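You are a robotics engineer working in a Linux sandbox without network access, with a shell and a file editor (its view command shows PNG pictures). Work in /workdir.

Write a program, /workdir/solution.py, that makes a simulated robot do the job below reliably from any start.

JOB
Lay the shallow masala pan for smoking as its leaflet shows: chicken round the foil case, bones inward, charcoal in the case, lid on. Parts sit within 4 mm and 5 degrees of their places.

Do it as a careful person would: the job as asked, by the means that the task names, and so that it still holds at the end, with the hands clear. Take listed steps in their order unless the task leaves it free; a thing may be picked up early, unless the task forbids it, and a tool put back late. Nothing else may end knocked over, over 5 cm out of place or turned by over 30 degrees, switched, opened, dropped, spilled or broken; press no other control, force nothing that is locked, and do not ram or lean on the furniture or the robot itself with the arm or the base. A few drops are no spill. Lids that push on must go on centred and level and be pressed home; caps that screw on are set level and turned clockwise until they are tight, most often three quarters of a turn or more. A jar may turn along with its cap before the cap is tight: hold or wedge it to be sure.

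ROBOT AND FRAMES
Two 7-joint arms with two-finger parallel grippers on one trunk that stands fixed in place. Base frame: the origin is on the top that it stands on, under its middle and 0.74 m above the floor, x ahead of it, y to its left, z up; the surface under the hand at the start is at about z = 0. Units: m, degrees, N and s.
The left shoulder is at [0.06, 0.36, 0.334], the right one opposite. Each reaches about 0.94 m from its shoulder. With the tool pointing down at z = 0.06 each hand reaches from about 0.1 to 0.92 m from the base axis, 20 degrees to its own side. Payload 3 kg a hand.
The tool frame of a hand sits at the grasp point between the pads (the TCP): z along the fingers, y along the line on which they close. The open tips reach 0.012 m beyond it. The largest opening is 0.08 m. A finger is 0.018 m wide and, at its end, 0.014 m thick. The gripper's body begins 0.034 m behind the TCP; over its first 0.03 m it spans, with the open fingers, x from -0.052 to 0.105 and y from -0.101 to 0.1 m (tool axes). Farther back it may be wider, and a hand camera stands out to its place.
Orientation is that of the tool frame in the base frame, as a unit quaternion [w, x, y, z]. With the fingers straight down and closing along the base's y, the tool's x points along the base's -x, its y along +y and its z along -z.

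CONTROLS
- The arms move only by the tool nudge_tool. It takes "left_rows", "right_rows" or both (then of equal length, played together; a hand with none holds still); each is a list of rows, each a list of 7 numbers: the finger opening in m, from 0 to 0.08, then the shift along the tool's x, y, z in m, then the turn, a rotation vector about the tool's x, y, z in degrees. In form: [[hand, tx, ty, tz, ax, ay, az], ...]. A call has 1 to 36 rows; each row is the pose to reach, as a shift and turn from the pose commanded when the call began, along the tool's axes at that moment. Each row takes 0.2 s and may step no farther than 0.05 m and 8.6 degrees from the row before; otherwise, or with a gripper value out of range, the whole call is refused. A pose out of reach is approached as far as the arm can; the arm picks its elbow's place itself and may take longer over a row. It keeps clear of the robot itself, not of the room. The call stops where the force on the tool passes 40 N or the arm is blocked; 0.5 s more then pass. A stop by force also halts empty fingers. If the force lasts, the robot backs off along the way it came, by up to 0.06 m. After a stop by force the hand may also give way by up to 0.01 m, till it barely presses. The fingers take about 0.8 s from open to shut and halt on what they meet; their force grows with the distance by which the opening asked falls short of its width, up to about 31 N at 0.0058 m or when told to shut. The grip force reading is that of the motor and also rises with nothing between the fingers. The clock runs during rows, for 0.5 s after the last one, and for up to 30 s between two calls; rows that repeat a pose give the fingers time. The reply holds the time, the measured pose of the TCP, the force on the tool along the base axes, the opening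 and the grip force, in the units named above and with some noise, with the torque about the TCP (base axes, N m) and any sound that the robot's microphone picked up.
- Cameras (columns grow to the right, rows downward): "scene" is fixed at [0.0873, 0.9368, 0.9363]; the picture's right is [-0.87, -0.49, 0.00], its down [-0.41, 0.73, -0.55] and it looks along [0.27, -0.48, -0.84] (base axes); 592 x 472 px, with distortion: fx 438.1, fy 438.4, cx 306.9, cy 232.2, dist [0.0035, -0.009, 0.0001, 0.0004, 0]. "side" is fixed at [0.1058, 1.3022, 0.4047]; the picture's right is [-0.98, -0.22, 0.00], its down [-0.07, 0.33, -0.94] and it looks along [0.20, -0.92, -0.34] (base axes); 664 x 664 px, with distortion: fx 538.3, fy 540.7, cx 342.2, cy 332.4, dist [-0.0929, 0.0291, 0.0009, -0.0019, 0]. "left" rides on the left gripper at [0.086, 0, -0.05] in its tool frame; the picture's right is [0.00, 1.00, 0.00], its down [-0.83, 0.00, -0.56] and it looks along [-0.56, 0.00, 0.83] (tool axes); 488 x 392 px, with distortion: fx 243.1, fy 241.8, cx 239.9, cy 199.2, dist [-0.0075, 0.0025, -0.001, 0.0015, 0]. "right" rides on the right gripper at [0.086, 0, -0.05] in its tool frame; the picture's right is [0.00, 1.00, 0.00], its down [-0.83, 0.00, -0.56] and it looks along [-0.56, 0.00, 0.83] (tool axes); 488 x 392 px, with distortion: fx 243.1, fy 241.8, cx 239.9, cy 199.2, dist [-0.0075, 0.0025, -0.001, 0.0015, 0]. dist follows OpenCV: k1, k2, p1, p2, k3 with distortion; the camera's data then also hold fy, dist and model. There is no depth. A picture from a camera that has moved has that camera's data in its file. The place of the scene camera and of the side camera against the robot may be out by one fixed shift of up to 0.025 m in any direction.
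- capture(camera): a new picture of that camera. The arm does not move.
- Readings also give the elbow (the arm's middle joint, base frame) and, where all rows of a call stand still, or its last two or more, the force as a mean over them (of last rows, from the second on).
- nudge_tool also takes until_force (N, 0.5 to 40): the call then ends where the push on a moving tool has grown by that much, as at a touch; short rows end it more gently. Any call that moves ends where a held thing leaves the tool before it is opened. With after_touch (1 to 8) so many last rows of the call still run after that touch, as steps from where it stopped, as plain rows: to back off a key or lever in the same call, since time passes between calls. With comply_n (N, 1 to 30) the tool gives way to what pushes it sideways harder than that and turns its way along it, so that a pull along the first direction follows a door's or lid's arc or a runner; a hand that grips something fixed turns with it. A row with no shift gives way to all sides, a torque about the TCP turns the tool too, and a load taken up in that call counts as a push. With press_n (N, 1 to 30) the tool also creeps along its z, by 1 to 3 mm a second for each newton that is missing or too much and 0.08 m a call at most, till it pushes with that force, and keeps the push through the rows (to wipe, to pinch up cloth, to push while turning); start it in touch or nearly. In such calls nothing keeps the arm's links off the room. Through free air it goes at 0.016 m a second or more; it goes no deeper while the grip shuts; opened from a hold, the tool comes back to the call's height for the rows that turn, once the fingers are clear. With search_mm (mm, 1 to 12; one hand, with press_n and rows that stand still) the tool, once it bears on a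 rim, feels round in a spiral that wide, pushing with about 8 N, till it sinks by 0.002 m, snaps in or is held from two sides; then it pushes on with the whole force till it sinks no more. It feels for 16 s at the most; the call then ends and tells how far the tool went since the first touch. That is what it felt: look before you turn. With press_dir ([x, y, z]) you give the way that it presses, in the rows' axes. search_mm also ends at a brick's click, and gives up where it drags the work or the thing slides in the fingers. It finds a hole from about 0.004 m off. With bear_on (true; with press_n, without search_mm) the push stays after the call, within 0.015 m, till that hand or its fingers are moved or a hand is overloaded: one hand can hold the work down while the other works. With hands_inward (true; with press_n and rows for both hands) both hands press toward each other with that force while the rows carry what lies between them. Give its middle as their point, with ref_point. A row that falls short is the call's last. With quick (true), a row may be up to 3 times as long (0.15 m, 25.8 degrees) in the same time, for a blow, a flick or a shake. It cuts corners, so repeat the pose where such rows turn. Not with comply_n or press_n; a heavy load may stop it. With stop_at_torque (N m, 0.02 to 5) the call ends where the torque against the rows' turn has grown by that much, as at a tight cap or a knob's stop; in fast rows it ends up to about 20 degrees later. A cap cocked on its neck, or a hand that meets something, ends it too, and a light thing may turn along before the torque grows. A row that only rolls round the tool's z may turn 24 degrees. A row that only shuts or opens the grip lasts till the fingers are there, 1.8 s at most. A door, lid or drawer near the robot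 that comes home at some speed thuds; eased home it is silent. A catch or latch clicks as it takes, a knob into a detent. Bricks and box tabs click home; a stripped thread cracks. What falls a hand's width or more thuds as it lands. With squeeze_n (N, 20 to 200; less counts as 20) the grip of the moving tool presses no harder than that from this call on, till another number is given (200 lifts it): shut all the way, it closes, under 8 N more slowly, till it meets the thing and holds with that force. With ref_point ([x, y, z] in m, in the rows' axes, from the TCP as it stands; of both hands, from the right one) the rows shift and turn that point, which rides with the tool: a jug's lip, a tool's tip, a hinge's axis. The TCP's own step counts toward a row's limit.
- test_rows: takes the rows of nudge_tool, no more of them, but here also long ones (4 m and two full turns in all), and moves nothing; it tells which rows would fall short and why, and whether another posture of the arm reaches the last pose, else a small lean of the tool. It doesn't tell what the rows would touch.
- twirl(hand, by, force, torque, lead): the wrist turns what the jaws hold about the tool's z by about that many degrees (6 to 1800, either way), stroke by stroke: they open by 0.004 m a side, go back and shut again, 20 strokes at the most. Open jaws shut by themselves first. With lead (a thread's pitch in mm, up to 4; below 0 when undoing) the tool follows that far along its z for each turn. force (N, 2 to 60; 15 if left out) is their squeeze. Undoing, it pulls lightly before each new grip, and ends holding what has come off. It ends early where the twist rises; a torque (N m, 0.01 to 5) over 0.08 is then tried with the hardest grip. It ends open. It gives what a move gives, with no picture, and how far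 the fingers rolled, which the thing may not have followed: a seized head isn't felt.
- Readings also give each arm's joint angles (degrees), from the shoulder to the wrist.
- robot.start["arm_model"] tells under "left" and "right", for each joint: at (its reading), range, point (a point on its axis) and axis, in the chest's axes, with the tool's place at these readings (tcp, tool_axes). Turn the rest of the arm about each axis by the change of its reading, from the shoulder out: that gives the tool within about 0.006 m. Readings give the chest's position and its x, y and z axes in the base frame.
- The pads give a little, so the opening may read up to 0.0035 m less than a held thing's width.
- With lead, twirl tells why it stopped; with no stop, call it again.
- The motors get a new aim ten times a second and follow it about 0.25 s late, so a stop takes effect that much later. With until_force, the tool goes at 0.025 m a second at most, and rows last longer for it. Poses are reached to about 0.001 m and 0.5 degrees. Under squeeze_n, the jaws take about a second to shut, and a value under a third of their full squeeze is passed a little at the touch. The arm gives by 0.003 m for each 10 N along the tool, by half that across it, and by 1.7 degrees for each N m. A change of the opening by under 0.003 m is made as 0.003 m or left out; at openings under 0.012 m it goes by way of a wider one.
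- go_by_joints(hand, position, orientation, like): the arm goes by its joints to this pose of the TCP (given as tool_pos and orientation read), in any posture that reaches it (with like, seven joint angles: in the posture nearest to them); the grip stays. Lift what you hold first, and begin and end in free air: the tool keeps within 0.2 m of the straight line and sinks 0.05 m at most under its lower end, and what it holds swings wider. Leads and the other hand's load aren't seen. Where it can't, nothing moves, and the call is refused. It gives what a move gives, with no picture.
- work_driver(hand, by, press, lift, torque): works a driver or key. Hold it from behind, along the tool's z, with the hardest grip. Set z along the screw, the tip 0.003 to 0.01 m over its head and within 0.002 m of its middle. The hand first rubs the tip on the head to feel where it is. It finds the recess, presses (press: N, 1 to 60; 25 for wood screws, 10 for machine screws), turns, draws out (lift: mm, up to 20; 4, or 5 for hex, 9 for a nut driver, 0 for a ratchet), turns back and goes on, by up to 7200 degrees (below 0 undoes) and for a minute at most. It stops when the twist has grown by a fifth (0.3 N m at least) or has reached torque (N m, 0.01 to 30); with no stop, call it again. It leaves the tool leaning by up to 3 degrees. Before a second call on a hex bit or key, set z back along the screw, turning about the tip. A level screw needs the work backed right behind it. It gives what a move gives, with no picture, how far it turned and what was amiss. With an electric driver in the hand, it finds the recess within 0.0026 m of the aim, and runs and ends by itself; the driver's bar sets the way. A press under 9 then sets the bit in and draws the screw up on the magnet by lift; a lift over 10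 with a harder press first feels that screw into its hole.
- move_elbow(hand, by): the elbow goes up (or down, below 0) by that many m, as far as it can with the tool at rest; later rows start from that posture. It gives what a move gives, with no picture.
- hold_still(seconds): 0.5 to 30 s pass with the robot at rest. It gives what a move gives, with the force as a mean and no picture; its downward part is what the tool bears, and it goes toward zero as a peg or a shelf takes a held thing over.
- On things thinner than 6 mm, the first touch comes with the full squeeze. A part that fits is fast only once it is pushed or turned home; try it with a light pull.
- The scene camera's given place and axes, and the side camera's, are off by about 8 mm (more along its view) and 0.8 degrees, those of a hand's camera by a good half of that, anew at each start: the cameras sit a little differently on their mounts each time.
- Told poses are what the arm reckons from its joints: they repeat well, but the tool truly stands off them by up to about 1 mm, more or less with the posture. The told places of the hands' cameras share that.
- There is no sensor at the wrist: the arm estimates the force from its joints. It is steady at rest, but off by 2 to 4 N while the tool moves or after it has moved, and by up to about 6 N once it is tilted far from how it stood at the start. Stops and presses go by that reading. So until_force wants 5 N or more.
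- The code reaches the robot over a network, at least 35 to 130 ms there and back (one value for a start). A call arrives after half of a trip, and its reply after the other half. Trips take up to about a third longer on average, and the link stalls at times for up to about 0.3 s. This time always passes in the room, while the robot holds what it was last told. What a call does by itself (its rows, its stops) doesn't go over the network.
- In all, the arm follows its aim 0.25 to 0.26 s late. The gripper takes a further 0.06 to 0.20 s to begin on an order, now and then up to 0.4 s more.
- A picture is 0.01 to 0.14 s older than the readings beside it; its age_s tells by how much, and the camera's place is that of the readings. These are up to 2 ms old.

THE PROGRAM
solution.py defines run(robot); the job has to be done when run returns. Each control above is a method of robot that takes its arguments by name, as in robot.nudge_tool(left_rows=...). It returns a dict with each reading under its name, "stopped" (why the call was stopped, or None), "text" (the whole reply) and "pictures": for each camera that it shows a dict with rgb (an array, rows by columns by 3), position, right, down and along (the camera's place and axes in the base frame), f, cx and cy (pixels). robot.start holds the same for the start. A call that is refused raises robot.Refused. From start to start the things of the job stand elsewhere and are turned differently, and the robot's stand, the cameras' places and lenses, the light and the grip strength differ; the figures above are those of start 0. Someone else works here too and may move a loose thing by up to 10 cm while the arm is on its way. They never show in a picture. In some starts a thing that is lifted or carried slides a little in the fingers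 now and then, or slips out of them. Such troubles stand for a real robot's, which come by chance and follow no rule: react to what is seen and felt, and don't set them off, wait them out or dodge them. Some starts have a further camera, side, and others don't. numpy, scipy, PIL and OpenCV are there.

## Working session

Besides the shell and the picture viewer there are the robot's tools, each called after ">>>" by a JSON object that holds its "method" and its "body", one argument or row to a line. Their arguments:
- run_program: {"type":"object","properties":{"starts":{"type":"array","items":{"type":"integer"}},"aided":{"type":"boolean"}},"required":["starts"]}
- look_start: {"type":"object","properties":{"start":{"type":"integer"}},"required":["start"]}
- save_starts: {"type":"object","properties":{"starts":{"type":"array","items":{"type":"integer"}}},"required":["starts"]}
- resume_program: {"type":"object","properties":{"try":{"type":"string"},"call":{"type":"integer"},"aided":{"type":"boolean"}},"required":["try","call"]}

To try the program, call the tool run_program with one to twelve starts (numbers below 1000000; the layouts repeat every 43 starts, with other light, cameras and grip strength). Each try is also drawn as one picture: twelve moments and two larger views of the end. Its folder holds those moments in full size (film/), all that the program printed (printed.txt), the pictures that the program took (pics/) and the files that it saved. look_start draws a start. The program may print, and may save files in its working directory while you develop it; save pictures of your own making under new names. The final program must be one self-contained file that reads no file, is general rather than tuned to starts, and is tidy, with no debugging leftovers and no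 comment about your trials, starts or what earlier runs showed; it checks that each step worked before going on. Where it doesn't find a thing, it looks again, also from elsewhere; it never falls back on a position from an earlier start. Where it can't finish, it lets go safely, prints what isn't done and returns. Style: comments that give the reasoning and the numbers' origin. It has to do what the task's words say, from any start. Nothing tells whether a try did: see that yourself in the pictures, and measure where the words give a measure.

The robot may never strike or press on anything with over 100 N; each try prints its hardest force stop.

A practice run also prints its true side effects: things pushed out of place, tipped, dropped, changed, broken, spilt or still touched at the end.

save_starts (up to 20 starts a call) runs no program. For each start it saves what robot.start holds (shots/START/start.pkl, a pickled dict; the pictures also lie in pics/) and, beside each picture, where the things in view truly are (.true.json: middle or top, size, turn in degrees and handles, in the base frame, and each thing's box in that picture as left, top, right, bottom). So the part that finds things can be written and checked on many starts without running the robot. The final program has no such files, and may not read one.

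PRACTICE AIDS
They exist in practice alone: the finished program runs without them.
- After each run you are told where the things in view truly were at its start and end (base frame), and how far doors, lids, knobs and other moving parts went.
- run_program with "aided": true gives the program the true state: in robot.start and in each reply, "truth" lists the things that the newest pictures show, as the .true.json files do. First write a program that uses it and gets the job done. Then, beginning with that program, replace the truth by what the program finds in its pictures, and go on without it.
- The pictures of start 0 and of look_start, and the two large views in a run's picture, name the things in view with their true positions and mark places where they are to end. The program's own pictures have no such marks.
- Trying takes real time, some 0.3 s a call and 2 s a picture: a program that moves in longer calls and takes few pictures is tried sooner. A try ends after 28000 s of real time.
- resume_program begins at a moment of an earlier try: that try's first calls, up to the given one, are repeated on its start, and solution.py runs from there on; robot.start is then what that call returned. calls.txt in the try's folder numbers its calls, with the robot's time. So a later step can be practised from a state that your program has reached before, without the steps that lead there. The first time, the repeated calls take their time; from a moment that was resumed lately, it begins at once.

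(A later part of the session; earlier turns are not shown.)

```bash
cd /workdir && cat src/30_picture.py src/31_shapes.py src/32_spotting.py | cut -c1-200; cat src/dev_run.py sm.sh hl.sh build.sh
```

```text
# ---------------------------------------------------------------- pictures

def sample(image, pixels):
    """The image at pixels (n, m, 2), interpolated; zero outside."""
    return cv2.remap(image, pixels.astype(np.float32), None, cv2.INTER_LINEAR)


def hand_in_view(tool, width):
    """Corners of the gripper's body and of its fingers' tips and roots, with a millimetre to spare."""
    body = [(x, y, z) for x in (0, 0.033) for y in (-0.06, 0.06) for z in (-0.034, -0.05)]
    fingers = [[(x, side * (width / 2 + y), z) for x in (-0.0095, 0.0095) for y, z in profile]
               for side in (-1, 1)
               for profile in ([(0.0, 0.0105), (0.0135, 0.0105), (0.018, -0.01), (0.0, -0.01)],
                               [(0.007, -0.008), (0.018, -0.008), (0.032, -0.05), (0.015, -0.05)])]
    return [tool(corners) for corners in [body, *fingers]]


class Picture:
    """A picture with its camera. mount is the camera's true pose in its told one."""

    def __init__(self, data, mount=Pose(), hand=()):
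        self.rgb = np.asarray(data["rgb"], np.float32)
        self.told = Pose(data["position"], np.array([data["right"], data["down"], data["along"]]).T)
        self.pose = self.told @ mount
        self.K = np.array([[data["f"], 0, data["cx"]], [0, data.get("fy", data["f"]), data["cy"]], [0, 0, 1]])
        self.dist = np.array(data.get("dist", [0.0] * 5), float)
        self.hand = self.mask(hand)
        self.clear = np.pad(1 - self.hand[3:-3, 3:-3], 3)

    def mask(self, parts):
        """1 where any of these convex parts shows."""
        mask = np.zeros(self.rgb.shape[:2], np.float32)
        for part in parts:
            corners = cv2.convexHull(np.clip(self.project(part), -5000, 5000).astype(np.float32))
            cv2.fillConvexPoly(mask, np.round(corners * 16).astype(np.int32), 1, shift=4)
        return mask

    def project(self, points):
        """Pixels (..., 2) of points in the base frame; far outside for those behind or beside it."""
        local = self.pose.inv()(points)
        x, y = np.moveaxis(local[..., :2] / np.maximum(local[..., 2:], 1e-4), -1, 0)
        k1, k2, p1, p2, k3 = self.dist
        r2 = np.minimum(x * x + y * y, 2.0)
        gain = 1 + r2 * (k1 + r2 * (k2 + r2 * k3))
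        x, y = (x * gain + 2 * p1 * x * y + p2 * (r2 + 2 * x * x),
                y * gain + 2 * p2 * x * y + p1 * (r2 + 2 * y * y))
        return np.stack([x * self.K[0, 0] + self.K[0, 2], y * self.K[1, 1] + self.K[1, 2]], -1)

    def rays(self, pixels):
        """Unit directions (n, 3) of pixels, in the camera's own axes."""
        plane = cv2.undistortPoints(np.asarray(pixels, float).reshape(-1, 1, 2), self.K, self.dist)[:, 0]
        rays = np.c_[plane, np.ones(len(plane))]
        return rays / np.linalg.norm(rays, axis=1, keepdims=True)

    def at(self, image, points):
        """An image of this picture's size at points (n, 3) of the base frame."""
        return sample(image, self.project(points)[:, None])[:, 0]

    def sees(self, points):
        """Which points lie in the picture and not behind the hand."""
        return self.at(self.clear, points) > 0.99

    @cached_property
    def edges(self):
        """Each edge's direction as (cos 2a, sin 2a), scaled by how it stands out nearby.

        So a faint edge in the hand's shadow counts about as much as a bright one. Red against
        blue is a fourth channel: it marks the marinade's border, and no shadow changes it.
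        """
        logs = np.log(cv2.GaussianBlur(self.rgb, (0, 0), 0.8) + 12)
        gy, gx = np.gradient(np.dstack([logs, 1.5 * (logs[..., 0] - logs[..., 2])]), axis=(0, 1))
        strength = np.sqrt((gx * gx + gy * gy).sum(2))
        scale = strength * (cv2.GaussianBlur(strength, (0, 0), 3) + np.median(strength)) + 1e-9
        return np.dstack([(gx * gx - gy * gy).sum(2), 2 * (gx * gy).sum(2)]) * (self.clear / scale)[..., None]


def on_level(camera, rays, z):
    rays = rays @ camera.R.T
    return camera.p + rays * (z - camera.p[2]) / np.minimum(rays[:, 2:], -1e-3)


class Shape:
    """A thing's looks in its own frame: convex parts, and closed lines that show as edges."""

    def __init__(self, parts=(), lines=()):
        self.parts, self.lines = list(parts), list(lines)
        self.size = np.abs(np.vstack(self.parts + self.lines)[:, :2]).max()

    @cached_property
    def points(self):
        """Points all over it, some 4 mm apart."""
        cloud = [(part[:, None] + part) / 2 for part in self.parts]
        cloud += [np.linspace(line, np.roll(line, -1, 0), 60) for line in self.lines]
        return thinned(np.vstack([points.reshape(-1, 3) for points in cloud]), 0.004)

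    def outline(self, picture, pose):
        """Points on the outline in this picture, and the edge's direction at each as in Picture.edges."""
        hulls = [part[cv2.convexHull(picture.project(pose(part)).astype(np.float32), returnPoints=False)[:, 0]]
                 for part in self.parts]
        points, angles = [], []
        for loop in hulls + self.lines:
            sides = np.diff(picture.project(pose(np.vstack([loop, loop[:1]]))), axis=0)
            run = np.r_[0, np.cumsum(np.minimum(np.hypot(*sides.T), 300))]
            at = np.interp(np.linspace(0, run[-1], int(min(run[-1] / 1.5, 150)), endpoint=False), run, range(len(run)))
            i = at.astype(int)
            points.append(loop[i] + (np.roll(loop, -1, 0) - loop)[i] * (at - i)[:, None])
            angles.append(2 * np.arctan2(sides[i, 0], -sides[i, 1]))
        points, angles = np.vstack(points), np.concatenate(angles)
        shown = picture.sees(pose(points))
        if len(self.parts) > 1:
            inner = cv2.erode(picture.mask([pose(part) for part in self.parts]), np.ones((3, 3)))
            shown &= picture.at(inner, pose(points)) < 0.5
        return points[shown], np.c_[np.cos(angles), np.sin(angles)][shown]

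    def match(self, pictures, pose, steps=np.zeros((1, 6)), blur=0.0):
        """How well the outline lies on edges, for the pose nudged by each step.

        About 1 where the thing is, about 0 elsewhere. blur (m) widens the edges.
        """
        turns = (Rotation.from_rotvec(steps[:, 3:]).as_matrix() @ pose.R).transpose(0, 2, 1)
        total, count = np.zeros(len(steps)), 0
        for picture in pictures:
            points, directions = self.outline(picture, pose)
            sigma = blur * picture.K[0, 0] / np.linalg.norm(pose.p - picture.pose.p)
            edges = cv2.GaussianBlur(picture.edges, (0, 0), sigma) if sigma > 0.7 else picture.edges
            for some in np.array_split(np.arange(len(steps)), len(steps) // 2000 + 1) if len(points) else ():
                placed = points @ turns[some] + (pose.p + steps[some, :3])[:, None]
                total[some] += (sample(edges, picture.project(placed)) * directions).sum((1, 2))
            count += len(points)
        return total / max(count, 30)

    def fit(self, pictures, pose, ways, rounds=4):
        """The best match, and its pose, within some steps (k, 6) each way of the given pose."""
        travels = np.linalg.norm(ways[:, :3], axis=1) + 0.7 * self.size * np.linalg.norm(ways[:, 3:], axis=1)
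        most, least = (8, 3) if len(ways) < 4 else (4, 2)
        counts = np.clip(travels / 0.0015, least, most).astype(int)
        ways, blur = ways / counts[:, None], 0.35 * (travels / counts).max()
        for _ in range(rounds):
            steps = np.stack(np.meshgrid(*[np.arange(-n, n + 1) for n in counts]), -1).reshape(-1, len(ways)) @ ways
            matches = self.match(pictures, pose, steps, blur)
            pose = pose.nudged(steps[np.argmax(matches)])
            ways, blur, counts = ways / 2.5, blur / 2.5, [least] * len(ways)
        return float(matches.max()), pose


def sliding(shift, degrees=0.0, lift=0.0):
    """The ways in which a thing on a level surface may be off."""
    ways = np.diag([shift, shift, lift, 0, 0, np.radians(degrees)])
    return ways[ways.any(1)]


# ---------------------------------------------------------------- the things' shapes

def lofted(sections):
    """Convex parts between elliptic sections along x: (x, middle y, middle z, half y, half z) in mm."""
    ring = circle(1, 0, 16)[:, [2, 0, 1]]
    rings = [([x, y, z] + ring * [0, ry, rz]) / 1000 for x, y, z, ry, rz in sections]
    return [np.vstack(pair) for pair in zip(rings, rings[1:])]


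def tube(radius, path):
    ball = radius * np.vstack([circle(np.cos(a), np.sin(a), 12) for a in np.radians([-70, -35, 0, 35, 70])])
    return [np.vstack([ball + a, ball + b]) for a, b in zip(path, path[1:])]


# Measured from the things' silhouettes, in mm about the middle of each.
# A drumstick lies along x with its bone toward -x.
DRUMSTICK = Shape(lofted([
    (-38.3, 0.6, -7.5, 3.5, 3.4), (-36.5, 0.6, -7.3, 6.6, 6.0), (-32, 0.7, -7, 8.9, 7.4), (-26, 0.6, -7, 6.7, 6.0),
    (-21, -0.2, -6.1, 4.8, 4.6), (-12, -1.2, -4, 9.1, 8.4), (0, 0.2, -3.1, 14.4, 11.6), (10, -0.2, -0.8, 15.2, 16.2),
    (18, 0.1, -0.3, 17.7, 15.4), (26, -0.1, -1.8, 15.3, 13.3), (32, -0.5, -1.3, 11.6, 10.2),
    (36, -0.8, -0.7, 7.1, 5.0), (38.7, -0.5, -1.1, 1.7, 0.8)]))
CHUNK = Shape([np.array([
    (24.1, -2.5, -10.4), (-22.8, 9.9, 9.5), (-18.3, -18.6, 5.2), (-9.8, 17.1, -13.7), (1.2, 5.8, 16.7),
    (-24, -4.1, -11.8), (11, -17.8, 1.1), (18.4, 15.3, 4.5), (2, -7.9, -15.5), (-20.1, -13.5, 11.8),
    (-12.8, 19.5, 0.9), (-20.9, 16.9, -9.8), (18.8, 16.6, -14), (16.2, -12.5, -16.1), (-23.9, -10.1, 2.5),
    (-15.5, -13.5, -15.6), (-24.6, 11.4, -11), (-17, -10, 13.7), (3.2, -17.7, -12.2), (-5.1, 14.6, 12),
    (18.8, -9.6, 9.5), (20.9, 10.5, 0.8)]) / 1000])
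# The charcoal as it is to stand, its long side upright.
CHARCOAL = Shape([np.array([
    (12.8, 11.8, 16.5), (-13.7, 8.8, -16.9), (-14, -7.6, 17), (13.2, -2.1, -15.6), (13.1, -10.4, 16.4),
    (-12.3, -11.1, 0.9), (-3.2, 11.9, 16.1), (13, 10.5, -1.7), (8.1, -8.5, -4), (-13.2, 6.2, 4.8),
    (-0.8, -9.6, -16.2), (12.5, 7.4, -16.9), (-3, 4.4, 17.7), (12.6, -6.7, 0.4), (8.7, 12.4, -0.8),
    (12.9, 11.1, -13.1), (-13.3, 11.7, -7.9), (1.9, -11.5, 16.2)]) / 1000])
# The round things count from the middle of their foot.
CASE = Shape(lines=[circle(0.032, 0.028, 60), circle(0.0205, 0.003, 60)])
KNOB = Shape(lines=[circle(0.0185, 0.056, 30)])
LID = Shape(lines=[circle(0.125, 0.009, 120), circle(0.112, 0.013, 120), *KNOB.lines])
RIM_RADIUS, RIM_HEIGHT = 0.120, 0.0732      # the inner edge of the pan's bright rim
RIM = Shape(lines=[circle(RIM_RADIUS, RIM_HEIGHT, 150)])
HANDLES = Shape([part * [side, 1, 1] for side in (-1, 1) for part in tube(0.0055, [
    (0.126, 0.0352, 0.057), (0.149, 0.0322, 0.057), (0.158, 0.027, 0.057), (0.1615, 0.016, 0.057),
    (0.1615, -0.016, 0.057), (0.158, -0.027, 0.057), (0.149, -0.0322, 0.057), (0.126, -0.0352, 0.057)])])
TRAY = Shape(lines=[np.vstack([np.roll(circle(radius, 0.004, 24), -6 * i, 0)[:7] + (0.143 * x, 0.1005 * y, 0)
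                               for i, (x, y) in enumerate([(1, 1), (-1, 1), (-1, -1), (1, -1)])])
                    for radius in (0.012, 0.0068)])     # outside and inside its low wall
LEAFLET = Shape(lines=[np.array([(0, -0.21, 0.002), (0, 0.21, 0.002), (0.153, 0.21, 0.265), (0.153, -0.21, 0.265)])])


# ---------------------------------------------------------------- the pan's rim as a gauge

def rim_rays(picture, middle, reach):
    """Rays to where the pan's dark inside meets its bright rim, sought so far (m) about a guess."""
    offsets = np.arange(-reach, reach, 0.0002)
    points = np.r_[middle[:2], RIM_HEIGHT] + circle(1, 0, 120)[:, None] * (RIM_RADIUS + offsets)[:, None]
    pixels = picture.project(points)
    # Masala and marinade have next to no blue; steel has.
    blue = ndimage.gaussian_filter1d(sample(np.ascontiguousarray(picture.rgb[..., 2]), pixels), 2, axis=1)
    rise = np.gradient(blue, axis=1) / (np.minimum.accumulate(blue, axis=1) + 25)
    # The first steep rise outward: the rim's outer edge may rise again to a bright top.
    steep = (rise > 0.5 * rise.max(1, keepdims=True)) & (rise >= np.roll(rise, -1, 1)) & (rise >= np.roll(rise, 1, 1))
    found = pixels[np.arange(len(pixels)), steep.argmax(1)]
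    good = sample(picture.clear, pixels).all(1) & (blue.max(1) > 1.8 * blue.min(1) + 8)
    return picture.rays(found[good]) if good.any() else np.zeros((0, 3))


def rim_misfit(camera, rays, middle):
    """How far the rays pass the rim, in pixels or thereabouts."""
    points = on_level(camera, rays, RIM_HEIGHT)
    return (np.hypot(*(points[:, :2] - middle).T) - RIM_RADIUS) * 240 / np.linalg.norm(points - camera.p, axis=1)


def calibrate(pictures, middle):
    """The camera's mount and the pan's middle, from pictures of the rim taken from several sides."""
    unknowns = np.r_[np.zeros(6), middle[:2]]
    for reach in (0.02, 0.006, 0.003):
        for picture in pictures:
            picture.pose = picture.told @ Pose().nudged(unknowns[:6])
        rays = [rim_rays(picture, unknowns[6:], reach) for picture in pictures]

        def misfit(x):
            mount = Pose().nudged(x[:6])
            # The mount is said to be off by some 4 mm and 0.4 degrees.
            return np.concatenate([rim_misfit(p.told @ mount, r, x[6:]) for p, r in zip(pictures, rays)]
                                  + [x[:6] / [0.003, 0.003, 0.006, 0.005, 0.005, 0.005]])
        result = least_squares(misfit, unknowns, loss="soft_l1", f_scale=0.3, x_scale=0.001)
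        unknowns = result.x
    if np.median(np.abs(result.fun)) > 0.5:
        raise Setback("the pictures of the pan don't agree")
    return Pose().nudged(unknowns[:6]), unknowns[6:]


# ---------------------------------------------------------------- spotting things in a picture

def patch(picture, middle, reach, spacing):
    """Points (n, m, 3) round a middle, and which of them show and are within reach on the top."""
    x, y = np.meshgrid(*[np.arange(-reach, reach, spacing)] * 2)
    grid = middle + np.dstack([x, y, 0 * x])
    shown = sample(picture.clear, picture.project(grid)) > 0
    return grid, shown & (np.hypot(x, y) < reach) & (grid[..., 0] > 0.03) & (grid[..., 0] < WALL_X)


def peaks(values, least, apart):
    """Where a map has its separate maxima above a least value, the highest first."""
    rows, columns = np.nonzero((values == ndimage.maximum_filter(values, 2 * apart + 1)) & (values > least))
    kept = []
    for spot in sorted(zip(rows, columns), key=lambda spot: -values[spot]):
        if all(np.hypot(*np.subtract(spot, other)) > apart for other in kept):
            kept.append(spot)
    return kept


def best_first(fits):
    return sorted(fits, key=lambda fit: -fit[0])


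def sweep(shape, picture, middle, reach, rests, turn=0, spacing=0.004):
    """Matches and poses, the best first, of a shape anywhere within reach of a middle.

    rests are the ways in which it may lie there; turn is the step between the headings
    to try, or 0 for a round thing.
    """
    poses = [flat(*middle, yaw) @ rest for rest in rests for yaw in range(0, 360, turn or 360)]
    grid, inside = patch(picture, middle, reach, spacing)
    steps = np.pad(grid[inside] - middle, ((0, 0), (0, 3)))
    matches = np.zeros((*inside.shape, len(poses)), np.float32)
    for i, pose in enumerate(poses):
        matches[inside, i] = shape.match([picture], pose, steps, 0.35 * spacing)
    # The coarse grid can't tell a thing from its likeness turned about, so several ways are refined.
    matches = ndimage.maximum_filter(matches, (3, 3, 1))
    return best_first(
        best_first(shape.fit([picture], poses[i].shifted(grid[spot] - middle), sliding(2 * spacing, 0.7 * turn), 3)
                   for i in np.argsort(-matches[spot])[:4])[0]
        for spot in peaks(ndimage.gaussian_filter(matches.max(2), 0.7), 0.1, 5)[:20])


def dark_spots(picture, middle, reach):
    """The contrasts and places of black things about 0.03 across."""
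    grid, inside = patch(picture, middle, reach, 0.002)
    brightness = ndimage.uniform_filter(sample(picture.rgb.max(2), picture.project(grid)), 5) + 5
    # Two thirds of the surroundings must be brighter: that rules out the corners of larger dark things.
    around = [np.roll(brightness, step[:2].round().astype(int), (0, 1)) for step in circle(15, 0, 12)]
    contrast = np.sort(around, axis=0)[4] / brightness * ndimage.binary_erosion(inside, iterations=5)
    return [(contrast[spot], Pose(grid[spot])) for spot in peaks(contrast, 1.6, 12)]


def leaflets(pictures):
    """The poses of the leaflets along the wall: the middle of each one's lower edge."""
    ways = np.array([[0.03, 0, 0, 0, 0, 0], [0, 0.03, 0, 0, 0, 0], [0, 0, 0, 0, 0, np.radians(5)]])
    found = []
    for match, pose in best_first(LEAFLET.fit(pictures, flat(0.53, y, 0), ways) for y in np.arange(-0.7, 1.0, 0.05)):
        if match > 1.0 and all(abs(pose.p[1] - other.p[1]) > 0.42 for other in found):
            found.append(pose)
    return found


# ================================================================ development harness (not in the final file)
import pickle, time, traceback, sys
np.set_printoptions(suppress=True, linewidth=220)
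LOG = []; STATE = dict(calls=0, truth=[], clock=0, tag='')
def DEV(*a): print("%d %.0fs" % (STATE['calls'], STATE['clock']), *a, file=open("dev.txt", "a"))
class Proxy:
    def __init__(s, robot): s.r = robot; s.start = robot.start; s.Refused = robot.Refused
    def __getattr__(s, name):
        f = getattr(s.r, name)
        def call(**k):
            STATE['calls'] += 1
            try: r = f(**k)
            except s.Refused as e: DEV('   REFUSED', name, str(e)[:200]); raise
            STATE['clock'] = r.get('clock', STATE['clock'])
            if name == 'capture':
                STATE['truth'] = r.get('truth', []); who = [fr.name for fr in traceback.extract_stack() if fr.name in TAGS]
                d = {k_: v for k_, v in dict(COOK[0].arm.reply, **r).items() if k_ != 'pictures'}
                d['pictures'] = {c: dict(p, rgb=cv2.imencode('.png', np.asarray(p['rgb'], np.uint8))[1] if False else None) for c, p in r['pictures'].items()}
                d['mount'] = (COOK[0].scene.mount.p, COOK[0].scene.mount.R); d['call'] = STATE['calls']
                LOG.append(('/'.join(who), d)); DEV('   picture', len(LOG), '/'.join(who))
            elif name == 'test_rows':
                if 'every row' not in r['text']: DEV('   test', r['text'][:260])
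            else:
                side = k.get('hand') or ('left' if 'left_rows' in k else 'right')
                DEV('     ', name[:5], r[side + '_tool_pos'], np.round(r[side + '_joint angles']).astype(int).tolist(), r[side + '_ft_force'], r[side + '_grip_width'], 'STOPPED ' + str(r['stopped']) if r['stopped'] else '', {a: b for a, b in k.items() if a in ('until_force',)} or '', r['text'][r['text'].find('sound'):][:80] if 'sound' in r['text'] else '')
            return r
        return call
TAGS = ('survey', 'find', 'confirm', 'approach', 'take', 'set_down', 'withdraw', 'misplaced', 'arrangement', 'overviews', 'look_into_pan', 'check'); COOK = []
KEY = {'pan': 'masala', 'foil case': 'case', 'chunk': 'thigh'}
def against(thing, pose=None):
    pose = pose or thing.pose
    if pose is None: return 'none'
    T = [t for t in STATE['truth'] if KEY.get(thing.name, thing.name) in t['name']]
    o = '%s yaw %.1f tilt %.0f' % (pose.p.round(4), pose.yaw, np.degrees(np.arccos(min(1, pose.R[2, 2]))))
    if not T: return o
    t = min(T, key=lambda t: apart(t['centre'], pose.p)); e = (pose.p - t['centre']) * 1000
    return o + ' ERR %.1f %.1f yaw %.1f (true z %.4f tilt %s)' % (e[0], e[1], (pose.yaw - t['yaw'] + 180) % 360 - 180 if thing.turn or thing.name == 'pan' else 0, t['centre'][2], t['tilt'])
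def wrap(cls, name, before=None, after=None):
    f = getattr(cls, name)
    def g(self, *a, **k):
        if before: before(self, *a)
        try: r = f(self, *a, **k)
        except Failed as e: DEV('  !!', name, e, 'match %.2f' % STATE.get('match', 0)); raise
        if after: after(self, r, *a)
        return r
    g.__name__ = name; setattr(cls, name, g)
def _fit(s, r, *a): STATE['match'] = r[0]; STATE['fits'] = (STATE.get('fits', []) + [round(r[0], 2)])[-3:]; STATE['fit'] = r[1]
wrap(Shape, 'fit', after=_fit)
wrap(Scene, 'see', after=lambda s, r, t, *a: DEV('  see', t.name, STATE['fits'][-3 if t.name == 'charcoal' else -1:], 'TIPPED' * bool(t.tipped), against(t)))
wrap(Scene, 'confirm', after=lambda s, r, t, p, *a: DEV('  confirm', t.name, r, STATE['fits'], against(t) if r else against(t, p)))
wrap(Scene, 'check', after=lambda s, r, t, *a: DEV('  check', t.name, r, '%.2f' % STATE['match'], ((STATE['fit'].p - t.pose.p) * 1000).round(1), against(t)))
wrap(Scene, 'find', before=lambda s, t, *a: DEV(' FIND', t.name))
wrap(Scene, 'spot', after=lambda s, r, ts, *a: [DEV('  spot', t.name, against(t)) for t in ts])
wrap(Scene, 'survey', after=lambda s, r: DEV('SURVEYED mount', (s.mount.p * 1000).round(1), Rotation.from_matrix(s.mount.R).as_rotvec(degrees=True).round(2), 'pan', against(s.pan), 'leaflets', [l.p.round(2) for l in s.arm.room.leaflets]))
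def _grip(t, g): w = t.pose @ g.pose; return 'yaw %.0f lean %.0f width %.3f' % (w.yaw, np.degrees(np.arcsin(w.R[2, 0])), g.width)
wrap(Cook, 'take'); wrap(Cook, 'approach', before=lambda s, t, g, *a: DEV(' TAKE', t.name, t.pose.p.round(3), _grip(t, g), 'cost %.0f' % s.cost(t, g, t.pose)))
def _off(s, r, stroke):
    t, (base, place) = STATE['thing'], STATE['goal']
    e = (base.pose @ place).inv() @ t.pose; o = 'seen %s %s' % ((e.p * 1000).round(1), Rotation.from_matrix(e.R).as_rotvec(degrees=True).round(1))
    T = [u for u in STATE['truth'] if KEY.get(t.name, t.name) in u['name']]; P = [u for u in STATE['truth'] if 'masala' in u['name']]
    if T and P and base is s.scene.pan:
        u = min(T, key=lambda u: apart(u['centre'], t.pose.p)); G = flat(*P[0]['centre'][:2], 0, (P[0]['yaw'] + 90) % 180 - 90) @ place
        o += ' TRUE %s yaw %.0f tilt %s' % ((G.inv()(u['centre']) * 1000).round(1), (u['yaw'] - G.yaw + 180) % 360 - 180 if t.turn else 0, u['tilt'])
    DEV(' LAID' if base is s.scene.pan else ' STAGED', t.name, o)
def _wd(s, p): STATE['goal'] = (s.scene.pan, p); DEV(' SET', s.held.name, p.p.round(3), round(p.yaw))
wrap(Cook, 'way_down', before=_wd)
def _sd(s, st):
    STATE['thing'] = s.held
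    if not s.scene.pan.holds(st[-1].p): STATE['goal'] = (s.scene.tray, s.scene.tray.pose.inv() @ st[-1] @ s.hold)
wrap(Cook, 'set_down', before=_sd, after=_off)
wrap(Scene, 'see_held_lid', after=lambda s, r, p, e: DEV('  held lid', STATE['fits'], ((s.lid.pose.p - e.p) * 1000).round(1), round(s.lid.pose.gap(e)[1], 1)))
def _arr(s, r):
    DEV('  arrangement', (np.linalg.norm(r - STATE['arr'], axis=1) * 1000).round(1) if 'arr' in STATE else ''); STATE['arr'] = r
wrap(Scene, 'arrangement', after=_arr)
wrap(Cook, 'lay', before=lambda s, t, p: DEV('LAY', t.name))
wrap(Cook, 'misplaced', after=lambda s, r: DEV('MISPLACED', r and r.name), before=lambda s: DEV('INSPECT'))
wrap(Cook, 'right_charcoal', before=lambda s, t: DEV(' RIGHT charcoal'))
wrap(Cook, 'advance'); wrap(Cook, 'move_lid')
_init = Cook.__init__
def _init2(s, robot): _init(s, robot); COOK.append(s)
Cook.__init__ = _init2
_run = run
def run(robot):
    t0 = time.time()
    try: _run(Proxy(robot))
    finally: pickle.dump(LOG, open('log.pkl', 'wb')); DEV('END real %.0f cpu %.0f' % (time.time() - t0, time.process_time()))
#!/bin/bash
# sm.sh RUN : one line per laid thing, and troubles
for d in runs/$1*; do echo "== $d $(tail -1 $d/dev.txt)"; sed 's/np.float64//g' $d/dev.txt | grep -E "LAID|!!|FIND|passed its limit" | grep -v '!! advance' | awk -v s="$(grep SURVEYED $d/dev.txt | cut -d' ' -f1)" '$1>s || /!!/' | sed -E 's/ [0-9]+s +/ /; s/seen \[ *([^ ]+) +([^ ]+) +[^ ]+ *\] \[ *[^ ]+ +[^ ]+ +([^ ]+) *\]/s(\1 \2 \3)/; s/TRUE \[ *([^ ]+) +([^ ]+) +[^ ]+ *\] yaw ([^ ]+) tilt ([0-9]+)/T(\1 \2 \3 t\4)/; s/LAID //; s/drumstick/dr/; s/nudge.*STOPPED.*/40N/' | cut -c1-90 | paste -sd'|' ; done
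#!/bin/bash
# hl.sh RUN_start FROM TO [width]: compact high-level log between two calls
./dl.sh $1 400 | awk -v a=$2 -v b=$3 '$1>=a && $1<=b' | sed -E 's/ [0-9]+s / /; s/\(true z ([0-9.]+) tilt/(z\1 t/; s/ +/ /g; s/drumstick/dr/' | grep -v '!! advance' | cut -c1-${4:-130}
#!/bin/bash
# build.sh [final]
cd /workdir; cat src/10_base.py src/20_motion.py src/3*.py src/4*.py > final.py
if [ "$1" = final ]; then cp final.py solution.py; else cat final.py src/dev_run.py $1 > solution.py; fi
python3 -m py_compile solution.py; python3 -m pyflakes final.py 2>/dev/null; wc -l solution.py
```

```bash
cd /workdir && ./build.sh
```

```text
1755 solution.py
```

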